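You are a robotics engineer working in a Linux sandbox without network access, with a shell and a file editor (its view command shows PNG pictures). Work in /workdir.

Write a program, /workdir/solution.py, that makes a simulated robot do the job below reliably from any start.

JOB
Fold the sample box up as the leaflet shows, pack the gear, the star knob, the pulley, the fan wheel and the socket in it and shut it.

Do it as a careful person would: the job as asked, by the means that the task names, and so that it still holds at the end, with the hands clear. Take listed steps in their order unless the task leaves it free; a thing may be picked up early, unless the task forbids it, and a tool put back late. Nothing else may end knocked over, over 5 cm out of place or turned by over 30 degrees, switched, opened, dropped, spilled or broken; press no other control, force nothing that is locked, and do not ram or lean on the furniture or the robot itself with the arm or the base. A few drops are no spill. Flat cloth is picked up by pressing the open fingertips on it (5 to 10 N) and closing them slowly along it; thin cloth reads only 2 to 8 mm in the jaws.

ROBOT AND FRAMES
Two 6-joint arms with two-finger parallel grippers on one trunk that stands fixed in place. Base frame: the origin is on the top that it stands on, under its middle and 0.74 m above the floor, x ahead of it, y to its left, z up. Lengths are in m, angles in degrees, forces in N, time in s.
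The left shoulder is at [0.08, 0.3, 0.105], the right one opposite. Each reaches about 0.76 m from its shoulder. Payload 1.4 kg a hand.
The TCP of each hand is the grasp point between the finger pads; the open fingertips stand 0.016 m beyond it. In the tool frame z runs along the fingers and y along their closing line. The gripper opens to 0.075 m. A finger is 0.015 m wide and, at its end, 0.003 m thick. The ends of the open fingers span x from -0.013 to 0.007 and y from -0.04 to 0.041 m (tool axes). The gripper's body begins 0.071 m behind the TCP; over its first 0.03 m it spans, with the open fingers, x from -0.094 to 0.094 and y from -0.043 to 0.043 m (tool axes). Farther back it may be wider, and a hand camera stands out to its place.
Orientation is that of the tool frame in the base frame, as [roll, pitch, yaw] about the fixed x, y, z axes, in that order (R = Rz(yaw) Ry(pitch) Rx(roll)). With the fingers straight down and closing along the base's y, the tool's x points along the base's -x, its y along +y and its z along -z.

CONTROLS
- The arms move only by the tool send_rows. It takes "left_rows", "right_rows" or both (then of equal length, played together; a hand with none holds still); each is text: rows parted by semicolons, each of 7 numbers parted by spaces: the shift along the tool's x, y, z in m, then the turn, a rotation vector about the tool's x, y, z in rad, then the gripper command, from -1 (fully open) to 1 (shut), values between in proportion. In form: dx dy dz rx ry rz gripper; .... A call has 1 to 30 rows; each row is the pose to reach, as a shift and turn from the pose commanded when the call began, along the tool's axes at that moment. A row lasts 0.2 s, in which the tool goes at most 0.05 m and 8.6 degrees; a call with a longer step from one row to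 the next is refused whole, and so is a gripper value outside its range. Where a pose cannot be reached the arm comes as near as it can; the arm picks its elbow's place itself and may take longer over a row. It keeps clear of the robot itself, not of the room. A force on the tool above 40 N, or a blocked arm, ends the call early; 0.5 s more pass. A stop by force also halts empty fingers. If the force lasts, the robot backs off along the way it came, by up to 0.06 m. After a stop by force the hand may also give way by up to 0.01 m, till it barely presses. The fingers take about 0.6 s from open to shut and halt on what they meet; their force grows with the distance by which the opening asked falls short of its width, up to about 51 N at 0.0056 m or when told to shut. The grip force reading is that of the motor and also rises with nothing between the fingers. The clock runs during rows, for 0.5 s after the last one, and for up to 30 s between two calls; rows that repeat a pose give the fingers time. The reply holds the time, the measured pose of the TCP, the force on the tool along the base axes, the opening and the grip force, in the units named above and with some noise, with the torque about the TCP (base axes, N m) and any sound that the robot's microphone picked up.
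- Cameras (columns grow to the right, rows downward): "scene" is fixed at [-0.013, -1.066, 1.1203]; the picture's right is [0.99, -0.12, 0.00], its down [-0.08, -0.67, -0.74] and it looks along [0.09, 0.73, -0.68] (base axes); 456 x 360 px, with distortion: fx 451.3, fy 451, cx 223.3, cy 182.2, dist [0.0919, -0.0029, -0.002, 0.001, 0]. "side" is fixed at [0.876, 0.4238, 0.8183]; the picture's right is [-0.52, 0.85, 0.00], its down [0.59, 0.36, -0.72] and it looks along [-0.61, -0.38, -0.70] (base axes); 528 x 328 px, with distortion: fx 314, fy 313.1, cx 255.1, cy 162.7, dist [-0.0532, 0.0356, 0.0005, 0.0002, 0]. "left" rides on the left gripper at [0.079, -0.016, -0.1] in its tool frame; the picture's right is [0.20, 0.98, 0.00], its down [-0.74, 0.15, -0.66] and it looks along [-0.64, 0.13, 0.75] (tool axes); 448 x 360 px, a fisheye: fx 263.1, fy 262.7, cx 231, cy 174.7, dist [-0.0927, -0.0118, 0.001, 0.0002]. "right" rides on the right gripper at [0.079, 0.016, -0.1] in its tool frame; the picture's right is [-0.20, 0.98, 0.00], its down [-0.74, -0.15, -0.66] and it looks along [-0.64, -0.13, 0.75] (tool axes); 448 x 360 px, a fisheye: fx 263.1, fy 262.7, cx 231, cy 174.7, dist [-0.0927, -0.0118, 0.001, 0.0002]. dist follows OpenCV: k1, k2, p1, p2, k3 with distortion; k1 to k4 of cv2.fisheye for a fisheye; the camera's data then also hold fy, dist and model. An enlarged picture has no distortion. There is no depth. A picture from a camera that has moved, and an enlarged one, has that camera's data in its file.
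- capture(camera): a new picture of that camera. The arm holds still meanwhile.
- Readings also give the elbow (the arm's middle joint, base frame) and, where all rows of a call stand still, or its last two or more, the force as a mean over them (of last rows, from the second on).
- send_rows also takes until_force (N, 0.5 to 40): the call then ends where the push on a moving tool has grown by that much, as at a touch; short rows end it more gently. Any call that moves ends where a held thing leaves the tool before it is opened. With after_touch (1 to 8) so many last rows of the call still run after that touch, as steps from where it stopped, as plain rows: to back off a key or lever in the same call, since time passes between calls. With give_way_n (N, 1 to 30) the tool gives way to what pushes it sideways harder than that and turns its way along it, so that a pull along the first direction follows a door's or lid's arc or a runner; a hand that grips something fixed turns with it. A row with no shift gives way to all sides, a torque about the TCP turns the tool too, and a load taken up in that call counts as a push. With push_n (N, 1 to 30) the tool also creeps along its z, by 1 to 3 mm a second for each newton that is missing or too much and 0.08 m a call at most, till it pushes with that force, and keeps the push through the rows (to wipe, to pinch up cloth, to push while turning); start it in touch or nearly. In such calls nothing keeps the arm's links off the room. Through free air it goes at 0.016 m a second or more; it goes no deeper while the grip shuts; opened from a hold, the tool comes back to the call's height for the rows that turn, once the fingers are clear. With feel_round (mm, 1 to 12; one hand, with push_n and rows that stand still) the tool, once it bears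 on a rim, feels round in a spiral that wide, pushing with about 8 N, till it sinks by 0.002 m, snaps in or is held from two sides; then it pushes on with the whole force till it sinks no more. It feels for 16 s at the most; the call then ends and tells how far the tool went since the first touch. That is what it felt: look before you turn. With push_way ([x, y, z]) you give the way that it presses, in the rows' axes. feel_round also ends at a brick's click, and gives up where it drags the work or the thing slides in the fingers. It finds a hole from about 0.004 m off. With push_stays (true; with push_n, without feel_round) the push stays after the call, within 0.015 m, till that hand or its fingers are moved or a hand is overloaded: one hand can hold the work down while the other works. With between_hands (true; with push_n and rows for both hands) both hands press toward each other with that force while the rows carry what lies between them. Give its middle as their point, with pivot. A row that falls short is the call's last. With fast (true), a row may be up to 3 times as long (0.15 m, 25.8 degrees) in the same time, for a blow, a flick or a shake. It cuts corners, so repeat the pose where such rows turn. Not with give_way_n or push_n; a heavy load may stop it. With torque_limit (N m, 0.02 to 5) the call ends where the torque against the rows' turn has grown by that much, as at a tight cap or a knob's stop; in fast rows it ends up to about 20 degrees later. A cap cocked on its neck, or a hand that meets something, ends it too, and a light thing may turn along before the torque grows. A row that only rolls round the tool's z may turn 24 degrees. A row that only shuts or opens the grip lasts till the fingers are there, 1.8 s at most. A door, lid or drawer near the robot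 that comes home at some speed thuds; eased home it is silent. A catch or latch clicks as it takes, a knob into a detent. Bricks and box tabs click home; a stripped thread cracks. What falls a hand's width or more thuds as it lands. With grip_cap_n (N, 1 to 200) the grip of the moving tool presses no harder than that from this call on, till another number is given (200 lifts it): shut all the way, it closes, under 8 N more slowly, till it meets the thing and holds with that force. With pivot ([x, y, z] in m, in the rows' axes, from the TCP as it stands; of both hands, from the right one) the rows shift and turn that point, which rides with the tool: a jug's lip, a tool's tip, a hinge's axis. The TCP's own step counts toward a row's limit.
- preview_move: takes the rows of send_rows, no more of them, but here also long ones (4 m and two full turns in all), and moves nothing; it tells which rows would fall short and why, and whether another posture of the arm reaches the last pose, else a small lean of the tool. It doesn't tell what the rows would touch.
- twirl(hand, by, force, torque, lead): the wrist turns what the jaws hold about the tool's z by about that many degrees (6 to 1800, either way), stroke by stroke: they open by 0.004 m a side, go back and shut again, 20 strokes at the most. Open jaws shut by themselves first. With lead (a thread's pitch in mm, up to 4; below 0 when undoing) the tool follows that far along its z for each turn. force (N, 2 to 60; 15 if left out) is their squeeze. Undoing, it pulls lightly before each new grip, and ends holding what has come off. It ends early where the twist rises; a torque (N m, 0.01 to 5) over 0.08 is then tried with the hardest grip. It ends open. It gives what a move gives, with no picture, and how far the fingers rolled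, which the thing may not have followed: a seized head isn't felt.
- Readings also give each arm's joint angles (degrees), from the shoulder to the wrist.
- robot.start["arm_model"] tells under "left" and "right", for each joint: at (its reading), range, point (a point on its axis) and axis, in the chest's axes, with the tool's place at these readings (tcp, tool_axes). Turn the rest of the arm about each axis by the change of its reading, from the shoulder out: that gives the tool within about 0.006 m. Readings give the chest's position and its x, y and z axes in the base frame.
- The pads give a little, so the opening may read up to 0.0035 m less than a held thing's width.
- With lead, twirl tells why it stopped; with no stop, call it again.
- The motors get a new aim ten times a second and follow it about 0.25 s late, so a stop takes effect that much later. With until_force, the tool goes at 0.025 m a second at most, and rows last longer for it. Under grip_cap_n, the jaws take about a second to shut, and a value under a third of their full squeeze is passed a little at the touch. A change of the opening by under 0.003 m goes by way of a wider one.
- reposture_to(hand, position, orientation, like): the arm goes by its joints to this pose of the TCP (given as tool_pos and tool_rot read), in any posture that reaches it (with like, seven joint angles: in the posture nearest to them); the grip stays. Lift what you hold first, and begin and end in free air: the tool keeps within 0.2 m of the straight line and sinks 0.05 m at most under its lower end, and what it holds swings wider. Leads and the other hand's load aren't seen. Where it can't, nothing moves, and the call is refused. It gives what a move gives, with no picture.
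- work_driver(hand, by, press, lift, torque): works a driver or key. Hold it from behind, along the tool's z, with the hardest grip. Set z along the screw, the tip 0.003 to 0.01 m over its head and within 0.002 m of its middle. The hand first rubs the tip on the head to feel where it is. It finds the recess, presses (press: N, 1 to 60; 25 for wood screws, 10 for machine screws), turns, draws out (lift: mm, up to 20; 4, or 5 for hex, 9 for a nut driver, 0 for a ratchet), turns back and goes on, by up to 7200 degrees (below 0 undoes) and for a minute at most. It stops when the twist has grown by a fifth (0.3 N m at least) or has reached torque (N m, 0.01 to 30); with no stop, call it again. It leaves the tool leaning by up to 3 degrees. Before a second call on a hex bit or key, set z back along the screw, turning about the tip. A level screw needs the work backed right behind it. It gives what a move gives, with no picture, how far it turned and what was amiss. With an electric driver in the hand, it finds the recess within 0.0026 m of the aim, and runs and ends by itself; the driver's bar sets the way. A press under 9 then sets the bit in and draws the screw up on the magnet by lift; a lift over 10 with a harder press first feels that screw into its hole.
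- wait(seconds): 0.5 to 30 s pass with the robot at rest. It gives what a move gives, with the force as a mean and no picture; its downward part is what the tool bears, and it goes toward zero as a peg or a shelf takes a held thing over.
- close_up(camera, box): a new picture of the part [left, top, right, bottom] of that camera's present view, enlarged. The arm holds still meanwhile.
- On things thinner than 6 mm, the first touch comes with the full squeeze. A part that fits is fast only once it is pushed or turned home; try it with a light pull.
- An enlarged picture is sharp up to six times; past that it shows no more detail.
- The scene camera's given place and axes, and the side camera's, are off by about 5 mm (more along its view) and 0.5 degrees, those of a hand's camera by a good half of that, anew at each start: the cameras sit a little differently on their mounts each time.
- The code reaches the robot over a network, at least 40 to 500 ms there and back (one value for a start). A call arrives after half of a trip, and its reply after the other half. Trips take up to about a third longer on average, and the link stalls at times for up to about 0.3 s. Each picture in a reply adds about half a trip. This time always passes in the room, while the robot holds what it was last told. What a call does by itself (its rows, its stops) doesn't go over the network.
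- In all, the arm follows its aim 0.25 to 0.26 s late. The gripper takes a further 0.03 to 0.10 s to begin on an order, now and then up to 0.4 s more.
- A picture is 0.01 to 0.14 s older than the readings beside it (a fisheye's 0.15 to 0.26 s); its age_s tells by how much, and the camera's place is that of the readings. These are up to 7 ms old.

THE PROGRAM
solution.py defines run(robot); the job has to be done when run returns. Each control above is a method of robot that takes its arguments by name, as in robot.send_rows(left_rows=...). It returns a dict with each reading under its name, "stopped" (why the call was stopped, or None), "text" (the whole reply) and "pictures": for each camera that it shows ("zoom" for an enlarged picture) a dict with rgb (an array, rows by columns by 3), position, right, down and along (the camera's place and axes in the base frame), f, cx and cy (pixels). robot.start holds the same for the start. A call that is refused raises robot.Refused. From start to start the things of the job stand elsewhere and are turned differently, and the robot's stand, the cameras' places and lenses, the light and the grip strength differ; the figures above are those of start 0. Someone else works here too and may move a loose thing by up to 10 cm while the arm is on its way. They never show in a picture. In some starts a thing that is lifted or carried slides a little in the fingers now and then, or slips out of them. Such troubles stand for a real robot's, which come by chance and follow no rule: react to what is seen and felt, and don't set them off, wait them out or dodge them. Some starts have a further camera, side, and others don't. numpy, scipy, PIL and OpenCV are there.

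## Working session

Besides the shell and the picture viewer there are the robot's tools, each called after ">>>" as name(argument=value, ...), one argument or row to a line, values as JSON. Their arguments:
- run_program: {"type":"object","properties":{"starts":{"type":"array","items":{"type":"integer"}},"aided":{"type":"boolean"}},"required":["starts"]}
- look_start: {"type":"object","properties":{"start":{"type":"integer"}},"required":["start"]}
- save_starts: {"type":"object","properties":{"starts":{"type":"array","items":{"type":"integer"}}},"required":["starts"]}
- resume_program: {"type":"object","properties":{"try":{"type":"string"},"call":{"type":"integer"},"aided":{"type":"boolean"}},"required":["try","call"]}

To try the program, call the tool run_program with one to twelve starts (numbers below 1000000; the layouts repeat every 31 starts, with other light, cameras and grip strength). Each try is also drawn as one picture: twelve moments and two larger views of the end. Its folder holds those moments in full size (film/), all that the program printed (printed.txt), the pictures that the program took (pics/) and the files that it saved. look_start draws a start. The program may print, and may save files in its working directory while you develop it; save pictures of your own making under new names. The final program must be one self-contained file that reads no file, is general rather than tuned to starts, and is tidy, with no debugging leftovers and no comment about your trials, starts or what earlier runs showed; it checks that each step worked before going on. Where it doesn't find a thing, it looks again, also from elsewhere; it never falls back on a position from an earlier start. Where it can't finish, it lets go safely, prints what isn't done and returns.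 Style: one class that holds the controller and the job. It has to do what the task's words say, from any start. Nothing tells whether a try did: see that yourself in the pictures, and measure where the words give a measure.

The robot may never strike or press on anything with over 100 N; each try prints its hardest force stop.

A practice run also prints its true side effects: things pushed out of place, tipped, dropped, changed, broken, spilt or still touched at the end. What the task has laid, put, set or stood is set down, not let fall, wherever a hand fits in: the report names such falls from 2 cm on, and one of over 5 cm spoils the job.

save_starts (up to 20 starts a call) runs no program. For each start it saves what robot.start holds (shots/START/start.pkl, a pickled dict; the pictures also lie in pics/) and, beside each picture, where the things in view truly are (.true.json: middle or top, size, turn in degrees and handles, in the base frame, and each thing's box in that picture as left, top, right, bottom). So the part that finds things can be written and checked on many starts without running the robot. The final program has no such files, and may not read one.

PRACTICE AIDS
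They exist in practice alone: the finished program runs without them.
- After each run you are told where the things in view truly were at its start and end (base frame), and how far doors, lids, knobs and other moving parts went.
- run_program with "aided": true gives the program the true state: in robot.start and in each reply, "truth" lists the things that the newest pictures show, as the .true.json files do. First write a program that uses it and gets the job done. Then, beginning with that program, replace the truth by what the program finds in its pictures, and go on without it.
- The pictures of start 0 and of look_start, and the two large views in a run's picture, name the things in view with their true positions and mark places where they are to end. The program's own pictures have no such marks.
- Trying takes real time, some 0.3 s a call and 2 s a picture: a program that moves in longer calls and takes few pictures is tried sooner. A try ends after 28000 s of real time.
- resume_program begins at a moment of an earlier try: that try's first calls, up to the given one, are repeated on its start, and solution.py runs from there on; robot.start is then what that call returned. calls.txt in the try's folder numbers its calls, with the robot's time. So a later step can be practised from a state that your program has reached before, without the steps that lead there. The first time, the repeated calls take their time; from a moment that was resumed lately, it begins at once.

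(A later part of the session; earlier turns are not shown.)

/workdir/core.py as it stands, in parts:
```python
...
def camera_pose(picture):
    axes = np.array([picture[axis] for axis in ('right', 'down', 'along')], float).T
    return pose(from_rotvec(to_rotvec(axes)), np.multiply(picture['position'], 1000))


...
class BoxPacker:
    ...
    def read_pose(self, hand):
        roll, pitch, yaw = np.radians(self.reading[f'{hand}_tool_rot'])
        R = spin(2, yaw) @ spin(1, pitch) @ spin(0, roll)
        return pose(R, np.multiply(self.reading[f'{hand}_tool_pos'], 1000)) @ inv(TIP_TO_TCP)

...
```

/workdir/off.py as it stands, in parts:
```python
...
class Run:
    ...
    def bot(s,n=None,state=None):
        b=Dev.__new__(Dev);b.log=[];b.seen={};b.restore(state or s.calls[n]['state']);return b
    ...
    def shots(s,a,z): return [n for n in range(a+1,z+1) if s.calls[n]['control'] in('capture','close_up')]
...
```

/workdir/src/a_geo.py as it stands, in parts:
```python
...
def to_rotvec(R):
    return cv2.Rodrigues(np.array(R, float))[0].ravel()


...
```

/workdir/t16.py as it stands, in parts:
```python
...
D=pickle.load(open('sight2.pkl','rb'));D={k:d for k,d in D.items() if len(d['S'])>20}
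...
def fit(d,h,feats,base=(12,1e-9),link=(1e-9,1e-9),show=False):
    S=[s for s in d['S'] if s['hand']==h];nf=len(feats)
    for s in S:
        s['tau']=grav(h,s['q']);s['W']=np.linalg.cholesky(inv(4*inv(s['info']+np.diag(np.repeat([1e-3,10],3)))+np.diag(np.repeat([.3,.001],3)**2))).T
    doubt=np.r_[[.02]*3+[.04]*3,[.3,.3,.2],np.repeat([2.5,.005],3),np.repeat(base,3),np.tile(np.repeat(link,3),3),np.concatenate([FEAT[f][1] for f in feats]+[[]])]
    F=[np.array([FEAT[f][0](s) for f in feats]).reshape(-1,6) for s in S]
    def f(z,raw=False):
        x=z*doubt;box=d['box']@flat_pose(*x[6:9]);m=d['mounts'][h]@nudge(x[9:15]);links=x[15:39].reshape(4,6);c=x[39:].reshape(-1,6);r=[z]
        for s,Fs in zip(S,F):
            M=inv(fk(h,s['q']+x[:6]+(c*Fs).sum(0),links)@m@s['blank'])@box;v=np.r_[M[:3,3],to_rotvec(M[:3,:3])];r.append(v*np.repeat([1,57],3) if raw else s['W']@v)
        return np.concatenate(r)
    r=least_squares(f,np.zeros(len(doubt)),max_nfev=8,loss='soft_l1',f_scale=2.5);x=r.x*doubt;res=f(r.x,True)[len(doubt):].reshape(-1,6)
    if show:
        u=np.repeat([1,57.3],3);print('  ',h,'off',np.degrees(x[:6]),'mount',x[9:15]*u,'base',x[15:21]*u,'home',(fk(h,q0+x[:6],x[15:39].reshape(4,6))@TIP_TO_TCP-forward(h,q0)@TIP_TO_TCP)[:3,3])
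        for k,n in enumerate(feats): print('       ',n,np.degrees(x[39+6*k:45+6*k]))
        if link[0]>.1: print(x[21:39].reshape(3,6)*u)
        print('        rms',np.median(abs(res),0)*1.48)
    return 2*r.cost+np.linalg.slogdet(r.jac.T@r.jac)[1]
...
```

```bash
cd /workdir; python3 - <<'EOF'
from off import *
np.set_printoptions(formatter={'float_kind':lambda v:'%5.2f'%v},linewidth=220)
R=Run('050_start33');b=R.bot(1);print(b.mounts['left'][:3,3],b.mounts['right'][:3,3])
for n in R.shots(0,45):
    l=R.calls[n];h=l['camera'];b.reading=R.calls[n-1]['r'];T=b.read_pose(h);b.reading=R.calls[n-2]['r'];T0=b.read_pose(h);M=inv(T)@camera_pose(l['pics'][h]);
    print(n,h,M[:3,3],np.degrees(to_rotvec(inv(b.mounts[h])[:3,:3]@M[:3,:3])),'creep in wait',(T-T0)[:3,3],'from cmd',(T-R.bot(n).commanded[h])[:3,3])
print(l['pics'],R.calls[0]['pics']['left'])
EOF
```

```text
[79.35 -15.74 -116.26] [79.24 16.16 -116.05]
4 left [78.92 -16.93 -116.93] [ 0.13  0.03  0.08] creep in wait [-0.10  0.00  0.00] from cmd [ 0.94  0.91  0.77]
7 left [79.75 -16.57 -116.44] [ 0.07  0.00  0.08] creep in wait [ 0.20  0.10  0.10] from cmd [ 0.94 -0.87  1.33]
10 left [78.81 -15.69 -116.86] [ 0.03  0.01  0.01] creep in wait [ 0.00  0.00 -0.10] from cmd [ 0.98  0.11 -0.11]
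13 left [79.54 -17.05 -116.41] [ 0.03 -0.00  0.02] creep in wait [-0.10  0.00  0.00] from cmd [ 0.22 -0.70 -0.34]
16 left [78.85 -15.42 -116.43] [ 0.04 -0.02  0.02] creep in wait [-0.10  0.00 -0.10] from cmd [-0.07  0.17 -0.39]
19 left [78.57 -17.28 -116.24] [ 0.08  0.00  0.06] creep in wait [ 0.00  0.00 -0.10] from cmd [ 0.24 -1.06 -0.24]
22 left [79.10 -16.93 -116.57] [ 0.03  0.01  0.09] creep in wait [ 0.00  0.00  0.00] from cmd [ 0.09  0.32 -0.38]
25 left [79.73 -16.49 -116.66] [ 0.09 -0.01  0.03] creep in wait [ 0.00  0.00 -0.10] from cmd [ 3.01  1.28  1.52]
28 left [79.01 -16.81 -116.99] [ 0.11 -0.01  0.07] creep in wait [-0.12 -0.03  0.10] from cmd [ 0.23  0.91  0.07]
31 left [78.20 -16.88 -116.84] [ 0.12 -0.00  0.08] creep in wait [ 0.00  0.00  0.10] from cmd [ 0.77  0.28 -0.21]
34 left [79.16 -15.62 -116.35] [ 0.05 -0.01 -0.00] creep in wait [-0.10  0.00  0.00] from cmd [ 1.29  0.52  1.13]
37 left [79.51 -16.69 -116.77] [ 0.09  0.01  0.06] creep in wait [-0.30  0.00 -0.10] from cmd [-0.18 -0.38  0.31]
40 left [78.86 -17.41 -116.25] [ 0.09 -0.02  0.09] creep in wait [ 0.00  0.00  0.00] from cmd [-2.34 -1.13 -0.26]
43 left [79.17 -15.68 -116.78] [ 0.10 -0.04  0.03] creep in wait [ 0.00  0.00 -0.10] from cmd [ 1.32 -0.67  0.54]
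{'left': {'position': array([ 0.08,  0.13,  0.25]), 'right': array([-0.28,  0.77, -0.57]), 'down': array([ 0.54,  0.62,  0.57]), 'along': array([ 0.80, -0.15, -0.59]), 'f': 263.1, 'cx': 231.0, 'cy': 174.7, 'fy': 262.7, 'dist': array([-0.09, -0.01,  0.00,  0.00]), 'model': 'fisheye', 'age_s': 0.174}} {'position': array([ 0.32,  0.28,  0.23]), 'right': array([-0.20,  0.98, -0.00]), 'down': array([ 0.74,  0.16,  0.65]), 'along': array([ 0.64,  0.13, -0.76]), 'f': 263.1, 'cx': 231.0, 'cy': 174.7, 'fy': 262.7, 'dist': array([-0.09, -0.01,  0.00,  0.00]), 'model': 'fisheye', 'age_s': 0.176}
```

```bash
cd /workdir; cat > t17.py <<'EOF'
from t16 import *
for d in D.values():
    for s in d['S']: s['q']=s['q']-s['settle']
for a in [([],),([],(12,.01)),(['comp'],),(['comp'],(12,.01)),(['play'],),(['dirn'],),(['gain'],),([],(12,.01),(2,.005))]:
    r=np.array([fit(d,h,*a) for d in D.values() for h in HANDS]);print(a,r.round(),r.sum().round())
for d in D.values():
    for h in HANDS: fit(d,h,['comp'],(12,.01),show=True)
EOF
sed -i "s/max_nfev=8,loss='soft_l1',f_scale=2.5);/max_nfev=5);r=least_squares(f,r.x,max_nfev=8,loss='soft_l1',f_scale=2.5);/" t16.py; time python3 t17.py
```

```text
([],) [746.00 511.00 482.00 488.00] 2227.0
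([], (12, 0.01)) [711.00 300.00 348.00 296.00] 1656.0
(['comp'],) [683.00 409.00 435.00 371.00] 1899.0
(['comp'], (12, 0.01)) [666.00 285.00 333.00 266.00] 1549.0
(['play'],) [642.00 520.00 401.00 494.00] 2058.0
(['dirn'],) [755.00 498.00 487.00 460.00] 2200.0
(['gain'],) [679.00 411.00 428.00 390.00] 1909.0
([], (12, 0.01), (2, 0.005)) [557.00 288.00 345.00 289.00] 1478.0
   left off [-0.17  0.30 -1.49 -6.31 -0.03  1.42] mount [-0.57 -3.82 -1.05  0.03 -0.04 -0.03] base [-25.30  0.50  5.08  0.06 -0.62  0.04] home [ 5.94  0.37 10.24]
        comp [-0.00  0.10  0.20  0.39  1.40 -1.93]
        rms [ 1.36  1.31  1.81  0.31  0.38  0.36]
   right off [-0.17 -0.74  0.68  1.44 -0.87 -4.06] mount [ 2.05  0.38 -2.30 -0.26  0.06 -0.10] base [ 7.08  3.87 -5.42 -0.01 -0.98 -0.04] home [-3.92  2.03  2.94]
        comp [-0.00  0.07 -0.04  0.42  0.47  0.46]
        rms [ 0.53  1.58  0.64  0.11  0.22  0.18]
   left off [-0.22  0.03  0.03 -0.90 -0.95 -3.61] mount [ 4.33  0.08 -0.81 -0.20 -0.01 -0.08] base [-3.06 -1.96 -3.54  0.26 -0.94  0.05] home [-1.34 -0.88  1.11]
        comp [-0.00  0.06 -0.05  0.31  0.15  0.66]
        rms [ 1.04  1.34  1.27  0.21  0.34  0.23]
   right off [ 0.11 -0.93  1.01 -3.82  1.13  1.16] mount [ 3.52 -2.38  0.96  0.08  0.03 -0.07] base [-12.48  2.07 -0.21 -0.46 -0.74  0.03] home [-2.13  1.61  3.44]
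        comp [ 0.00  0.06 -0.05  0.20  0.05  1.53]
        rms [ 0.62  0.90  0.65  0.15  0.16  0.26]
real	0m58.250s
user	0m58.189s
sys	0m0.036s
```

```bash
cd /workdir; python3 - <<'EOF'
s=open('t16.py').read()
s=s.replace("        print('        rms'","""        if show>1:
            for s,v,w in zip(S,res,r.fun[len(doubt):].reshape(-1,6)): print(s['n'],'%3d'%s['cnt'],'q',np.degrees(s['q']).astype(int),'res',v,'chi %.1f'%np.linalg.norm(w),'sd %.1f'%np.sqrt(np.trace(inv(s['info'])[:3,:3])))
        print('        rms'""")
open('t16.py','w').write(s)
EOF
cat > t17.py <<'EOF'
from t16 import *
for d in D.values():
    for s in d['S']: s['q']=s['q']-s['settle']
d=D['050_start33'];fit(d,'left',['comp'],(12,.01),show=2)
d=D['050_start49'];fit(d,'left',['comp'],(12,.01),show=2)
EOF
python3 t17.py | cut -c1-130
```

```text
   left off [-0.17  0.30 -1.49 -6.31 -0.03  1.42] mount [-0.57 -3.82 -1.05  0.03 -0.04 -0.03] base [-25.30  0.50  5.08  0.06 -0.62
        comp [-0.00  0.10  0.20  0.39  1.40 -1.93]
4 128 q [ 25 -19 122  63  61 -73] res [ 1.78 -0.67  0.16  0.07  0.20  0.19] chi 4.3 sd 0.7
7  97 q [ 77   7 104  63 120   5] res [ 0.09  4.64  1.41 -0.37 -0.56  0.10] chi 5.6 sd 1.3
10  85 q [ 19 -40 145  48  60  69] res [ 0.54 -0.71 -1.51 -0.19 -0.12  0.20] chi 2.5 sd 0.6
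13 130 q [ 51 -19 108  76  87 -43] res [-0.05  0.74  0.82  0.45  0.39  0.25] chi 4.4 sd 0.6
16 103 q [ 11 -11 112  78  59  64] res [-0.33 -0.11 -1.41 -0.35 -0.40  0.09] chi 3.2 sd 0.6
19 105 q [  39  -19  115   76   77 -105] res [ 1.44  1.22  0.53  0.17  0.58 -0.07] chi 3.6 sd 0.9
22 131 q [ 90 -40 131  68 107 -20] res [-1.57  4.45 -0.97  0.34  0.13 -0.20] chi 9.5 sd 0.7
25  99 q [ 77  23  80  82 111  23] res [-1.66  2.57  2.83 -0.28 -0.41 -0.02] chi 6.6 sd 1.7
28 107 q [104 -39 143  53 131 -22] res [ 1.71  2.30  2.09  0.06 -0.26 -0.66] chi 4.6 sd 1.4
31  87 q [ 69 -38 129  59 105 -85] res [-0.91  0.82  0.08  0.10  0.69 -0.23] chi 4.3 sd 1.1
34  80 q [  2   0 118  60  43  26] res [ 1.10 -1.17 -2.93 -0.62 -0.04 -0.28] chi 2.9 sd 2.1
37 122 q [ -1  -8 123  77  42 -63] res [ 0.80  0.26 -1.30  0.06 -0.07 -0.43] chi 4.7 sd 0.9
40  98 q [ 41  -4 114  57  63 -86] res [-1.97  0.25 -0.39 -0.23 -0.03  0.29] chi 2.2 sd 1.6
43  89 q [ 38 -33 126  54  75  52] res [ 0.58 -2.33 -1.62 -0.17  0.13  0.13] chi 3.7 sd 0.9
46  87 q [ 75 -45 125  74 107 -72] res [-5.42 -0.95  2.01 -0.14  1.47 -0.74] chi 17.8 sd 1.7
49 101 q [101 -30 141  57 135 -65] res [ 0.82  1.23  0.42 -0.39 -0.61 -0.40] chi 5.1 sd 0.6
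52 109 q [ 51 -17 115  55  92   3] res [-0.63  3.42  1.39 -0.29 -0.02  0.04] chi 3.0 sd 1.1
55 133 q [ 35 -25 121  68  79  -1] res [-0.93  0.27  0.88  0.24  0.09  0.10] chi 2.7 sd 0.6
58 129 q [  7   2 117  74  48 -80] res [ 1.44 -0.00 -0.12 -0.04 -0.15 -0.31] chi 3.6 sd 0.7
61  49 q [ 68 -36 136  44 108  47] res [38.47 -49.84 -25.00 -0.01 -0.25 -0.47] chi 17.9 sd 14.2
64  78 q [ 19   3 121  47  47  55] res [ 0.22 -0.57 -1.06  0.06  0.32 -0.37] chi 2.7 sd 0.8
67 103 q [ 73   0 109  56 118  62] res [-0.28 -2.22 -1.24  0.28 -1.22  0.91] chi 3.8 sd 1.3
70 129 q [ 36 -11 116  67  65 -55] res [-0.17 -0.46  0.18  0.15  0.24 -0.11] chi 1.8 sd 0.6
73 121 q [ 38 -30 130  50  72  87] res [-0.31 -0.41 -1.38 -0.35 -0.61  0.28] chi 3.0 sd 0.6
76  73 q [ 80 -14 129  40 125 -44] res [ 1.99  3.43  1.20 -0.02 -0.20  0.24] chi 4.6 sd 2.2
79 107 q [ 44 -17 108  81  78   4] res [-1.76  0.28 -0.13  0.51 -0.33  0.46] chi 4.7 sd 0.6
        rms [ 1.36  1.31  1.81  0.31  0.38  0.36]
   left off [-0.22  0.03  0.03 -0.90 -0.95 -3.61] mount [ 4.33  0.08 -0.81 -0.20 -0.01 -0.08] base [-3.06 -1.96 -3.54  0.26 -0.94 
        comp [-0.00  0.06 -0.05  0.31  0.15  0.66]
4 115 q [ 48   3  96  77  76 -85] res [ 1.10 -0.34 -0.20 -0.01  0.80 -0.18] chi 2.7 sd 0.8
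7  85 q [30  9 96 73 59  8] res [-2.35 -0.84  1.86  0.86 -0.83 -0.09] chi 3.8 sd 1.1
10 131 q [  7 -35 124  80  59 -61] res [ 0.10  3.55  0.97  0.03 -0.11  0.29] chi 3.6 sd 0.7
13 132 q [ 28 -25 129  56  53  82] res [-0.61 -0.09 -2.11 -0.03  0.08  0.04] chi 4.0 sd 0.4
16 162 q [112 -31 141  66 137  95] res [ 0.70 -0.60 -0.92  0.08 -0.20 -0.29] chi 2.6 sd 0.7
19 128 q [ 53 -25 117  67  95  64] res [ 1.97 -0.93 -1.87  0.23 -0.06  0.26] chi 3.8 sd 0.6
22 113 q [ 68 -53 146  48 110  68] res [ 2.53 -3.06  1.07 -0.40 -0.05  0.27] chi 8.5 sd 0.8
25 105 q [  37  -11  116   55   65 -106] res [ 0.71 -1.36 -0.23  0.09  0.69 -0.48] chi 2.4 sd 0.7
28  77 q [ 28 -17 134  34  49  19] res [-0.09 -1.42 -1.03  0.23 -0.03  0.08] chi 2.6 sd 1.6
31  86 q [ 73   5 104  52 110  -8] res [ 0.04  3.22  1.06 -0.32  0.25 -0.20] chi 2.4 sd 1.1
34  88 q [ 51  -9 117  43  79 -52] res [ 0.05  3.87  1.01 -0.42 -0.24  0.16] chi 2.1 sd 2.1
37 109 q [  0  -4 123  77  53  39] res [-0.25 -0.88 -1.44  0.01 -0.74  0.06] chi 2.4 sd 0.6
40 116 q [ 66 -34 131  57  96 -26] res [-0.47  0.26  0.26  0.12 -0.05 -0.00] chi 1.2 sd 0.6
43 114 q [ 52 -30 125  51  87  25] res [-3.06 -1.64  0.74  0.99 -0.91  1.13] chi 3.1 sd 1.1
46  77 q [  68  -33  149   22   98 -101] res [ 1.71  1.94  0.89 -0.04  0.49 -0.34] chi 2.1 sd 1.9
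49 128 q [ 21 -11 126  61  48 -55] res [-1.10  0.56  0.15  0.13 -0.08 -0.09] chi 2.3 sd 0.6
52 116 q [ 53 -21 137  23  77 -19] res [ 1.19  4.18  0.02 -0.29  0.17 -0.07] chi 2.2 sd 1.4
55 130 q [  3 -10 121  74  46 -42] res [-0.30  2.70  1.14  0.15 -0.19  0.34] chi 2.7 sd 0.8
58 118 q [ 84 -10 117  75 106 -25] res [ 0.12 -0.02  0.80 -0.27  0.54 -0.22] chi 2.2 sd 0.6
61 110 q [  5  10 116  65  44  45] res [ 1.43 -1.15 -0.51 -0.20  0.67  0.05] chi 3.8 sd 0.4
64 106 q [ 37  20  90  80  56 -66] res [ 1.10  1.67  0.73 -0.44 -0.30  0.13] chi 3.7 sd 1.2
67 100 q [ 63  -4 111  75  96 -18] res [-0.24  0.45 -0.11  0.12 -0.21  0.16] chi 1.5 sd 0.6
70 103 q [ 74  -9 102  66 101 -46] res [-0.21 -0.27  0.99  0.37 -0.11  0.20] chi 2.2 sd 0.9
73  76 q [ 26   3 118  50  48  24] res [-0.82 -0.84 -0.84  0.13 -0.58  0.10] chi 2.1 sd 0.9
76  95 q [ 24  22 103  66  46  41] res [-1.07 -0.47  0.06  0.13 -0.50  0.08] chi 1.9 sd 0.6
79 139 q [ 14 -30 132  64  47 -57] res [-0.60  0.47  0.22  0.05  0.07 -0.14] chi 1.9 sd 0.7
        rms [ 1.04  1.34  1.27  0.21  0.34  0.23]
```

```bash
cd /workdir; ls; wc -l src/*.py
```

```text
__pycache__
cal1.pkl
core.py
dev.py
devbot.py
edges.pkl
mk
mk.sh
mock.py
mont.py
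off.py
old
pics
runs
shots
sight.pkl
sight2.pkl
solution.py
src
src_v1
start0
t10.py
t11.py
t12.py
t13.py
t14.py
t15.py
t16.py
t17.py
t7.py
t8.py
t9.py
v
vis.py
  319 src/a_geo.py
  304 src/b_see.py
  321 src/c_ctl.py
  172 src/d_look.py
  329 src/e_fold.py
   84 src/f_pack.py
  152 src/g_job.py
 1681 total
```

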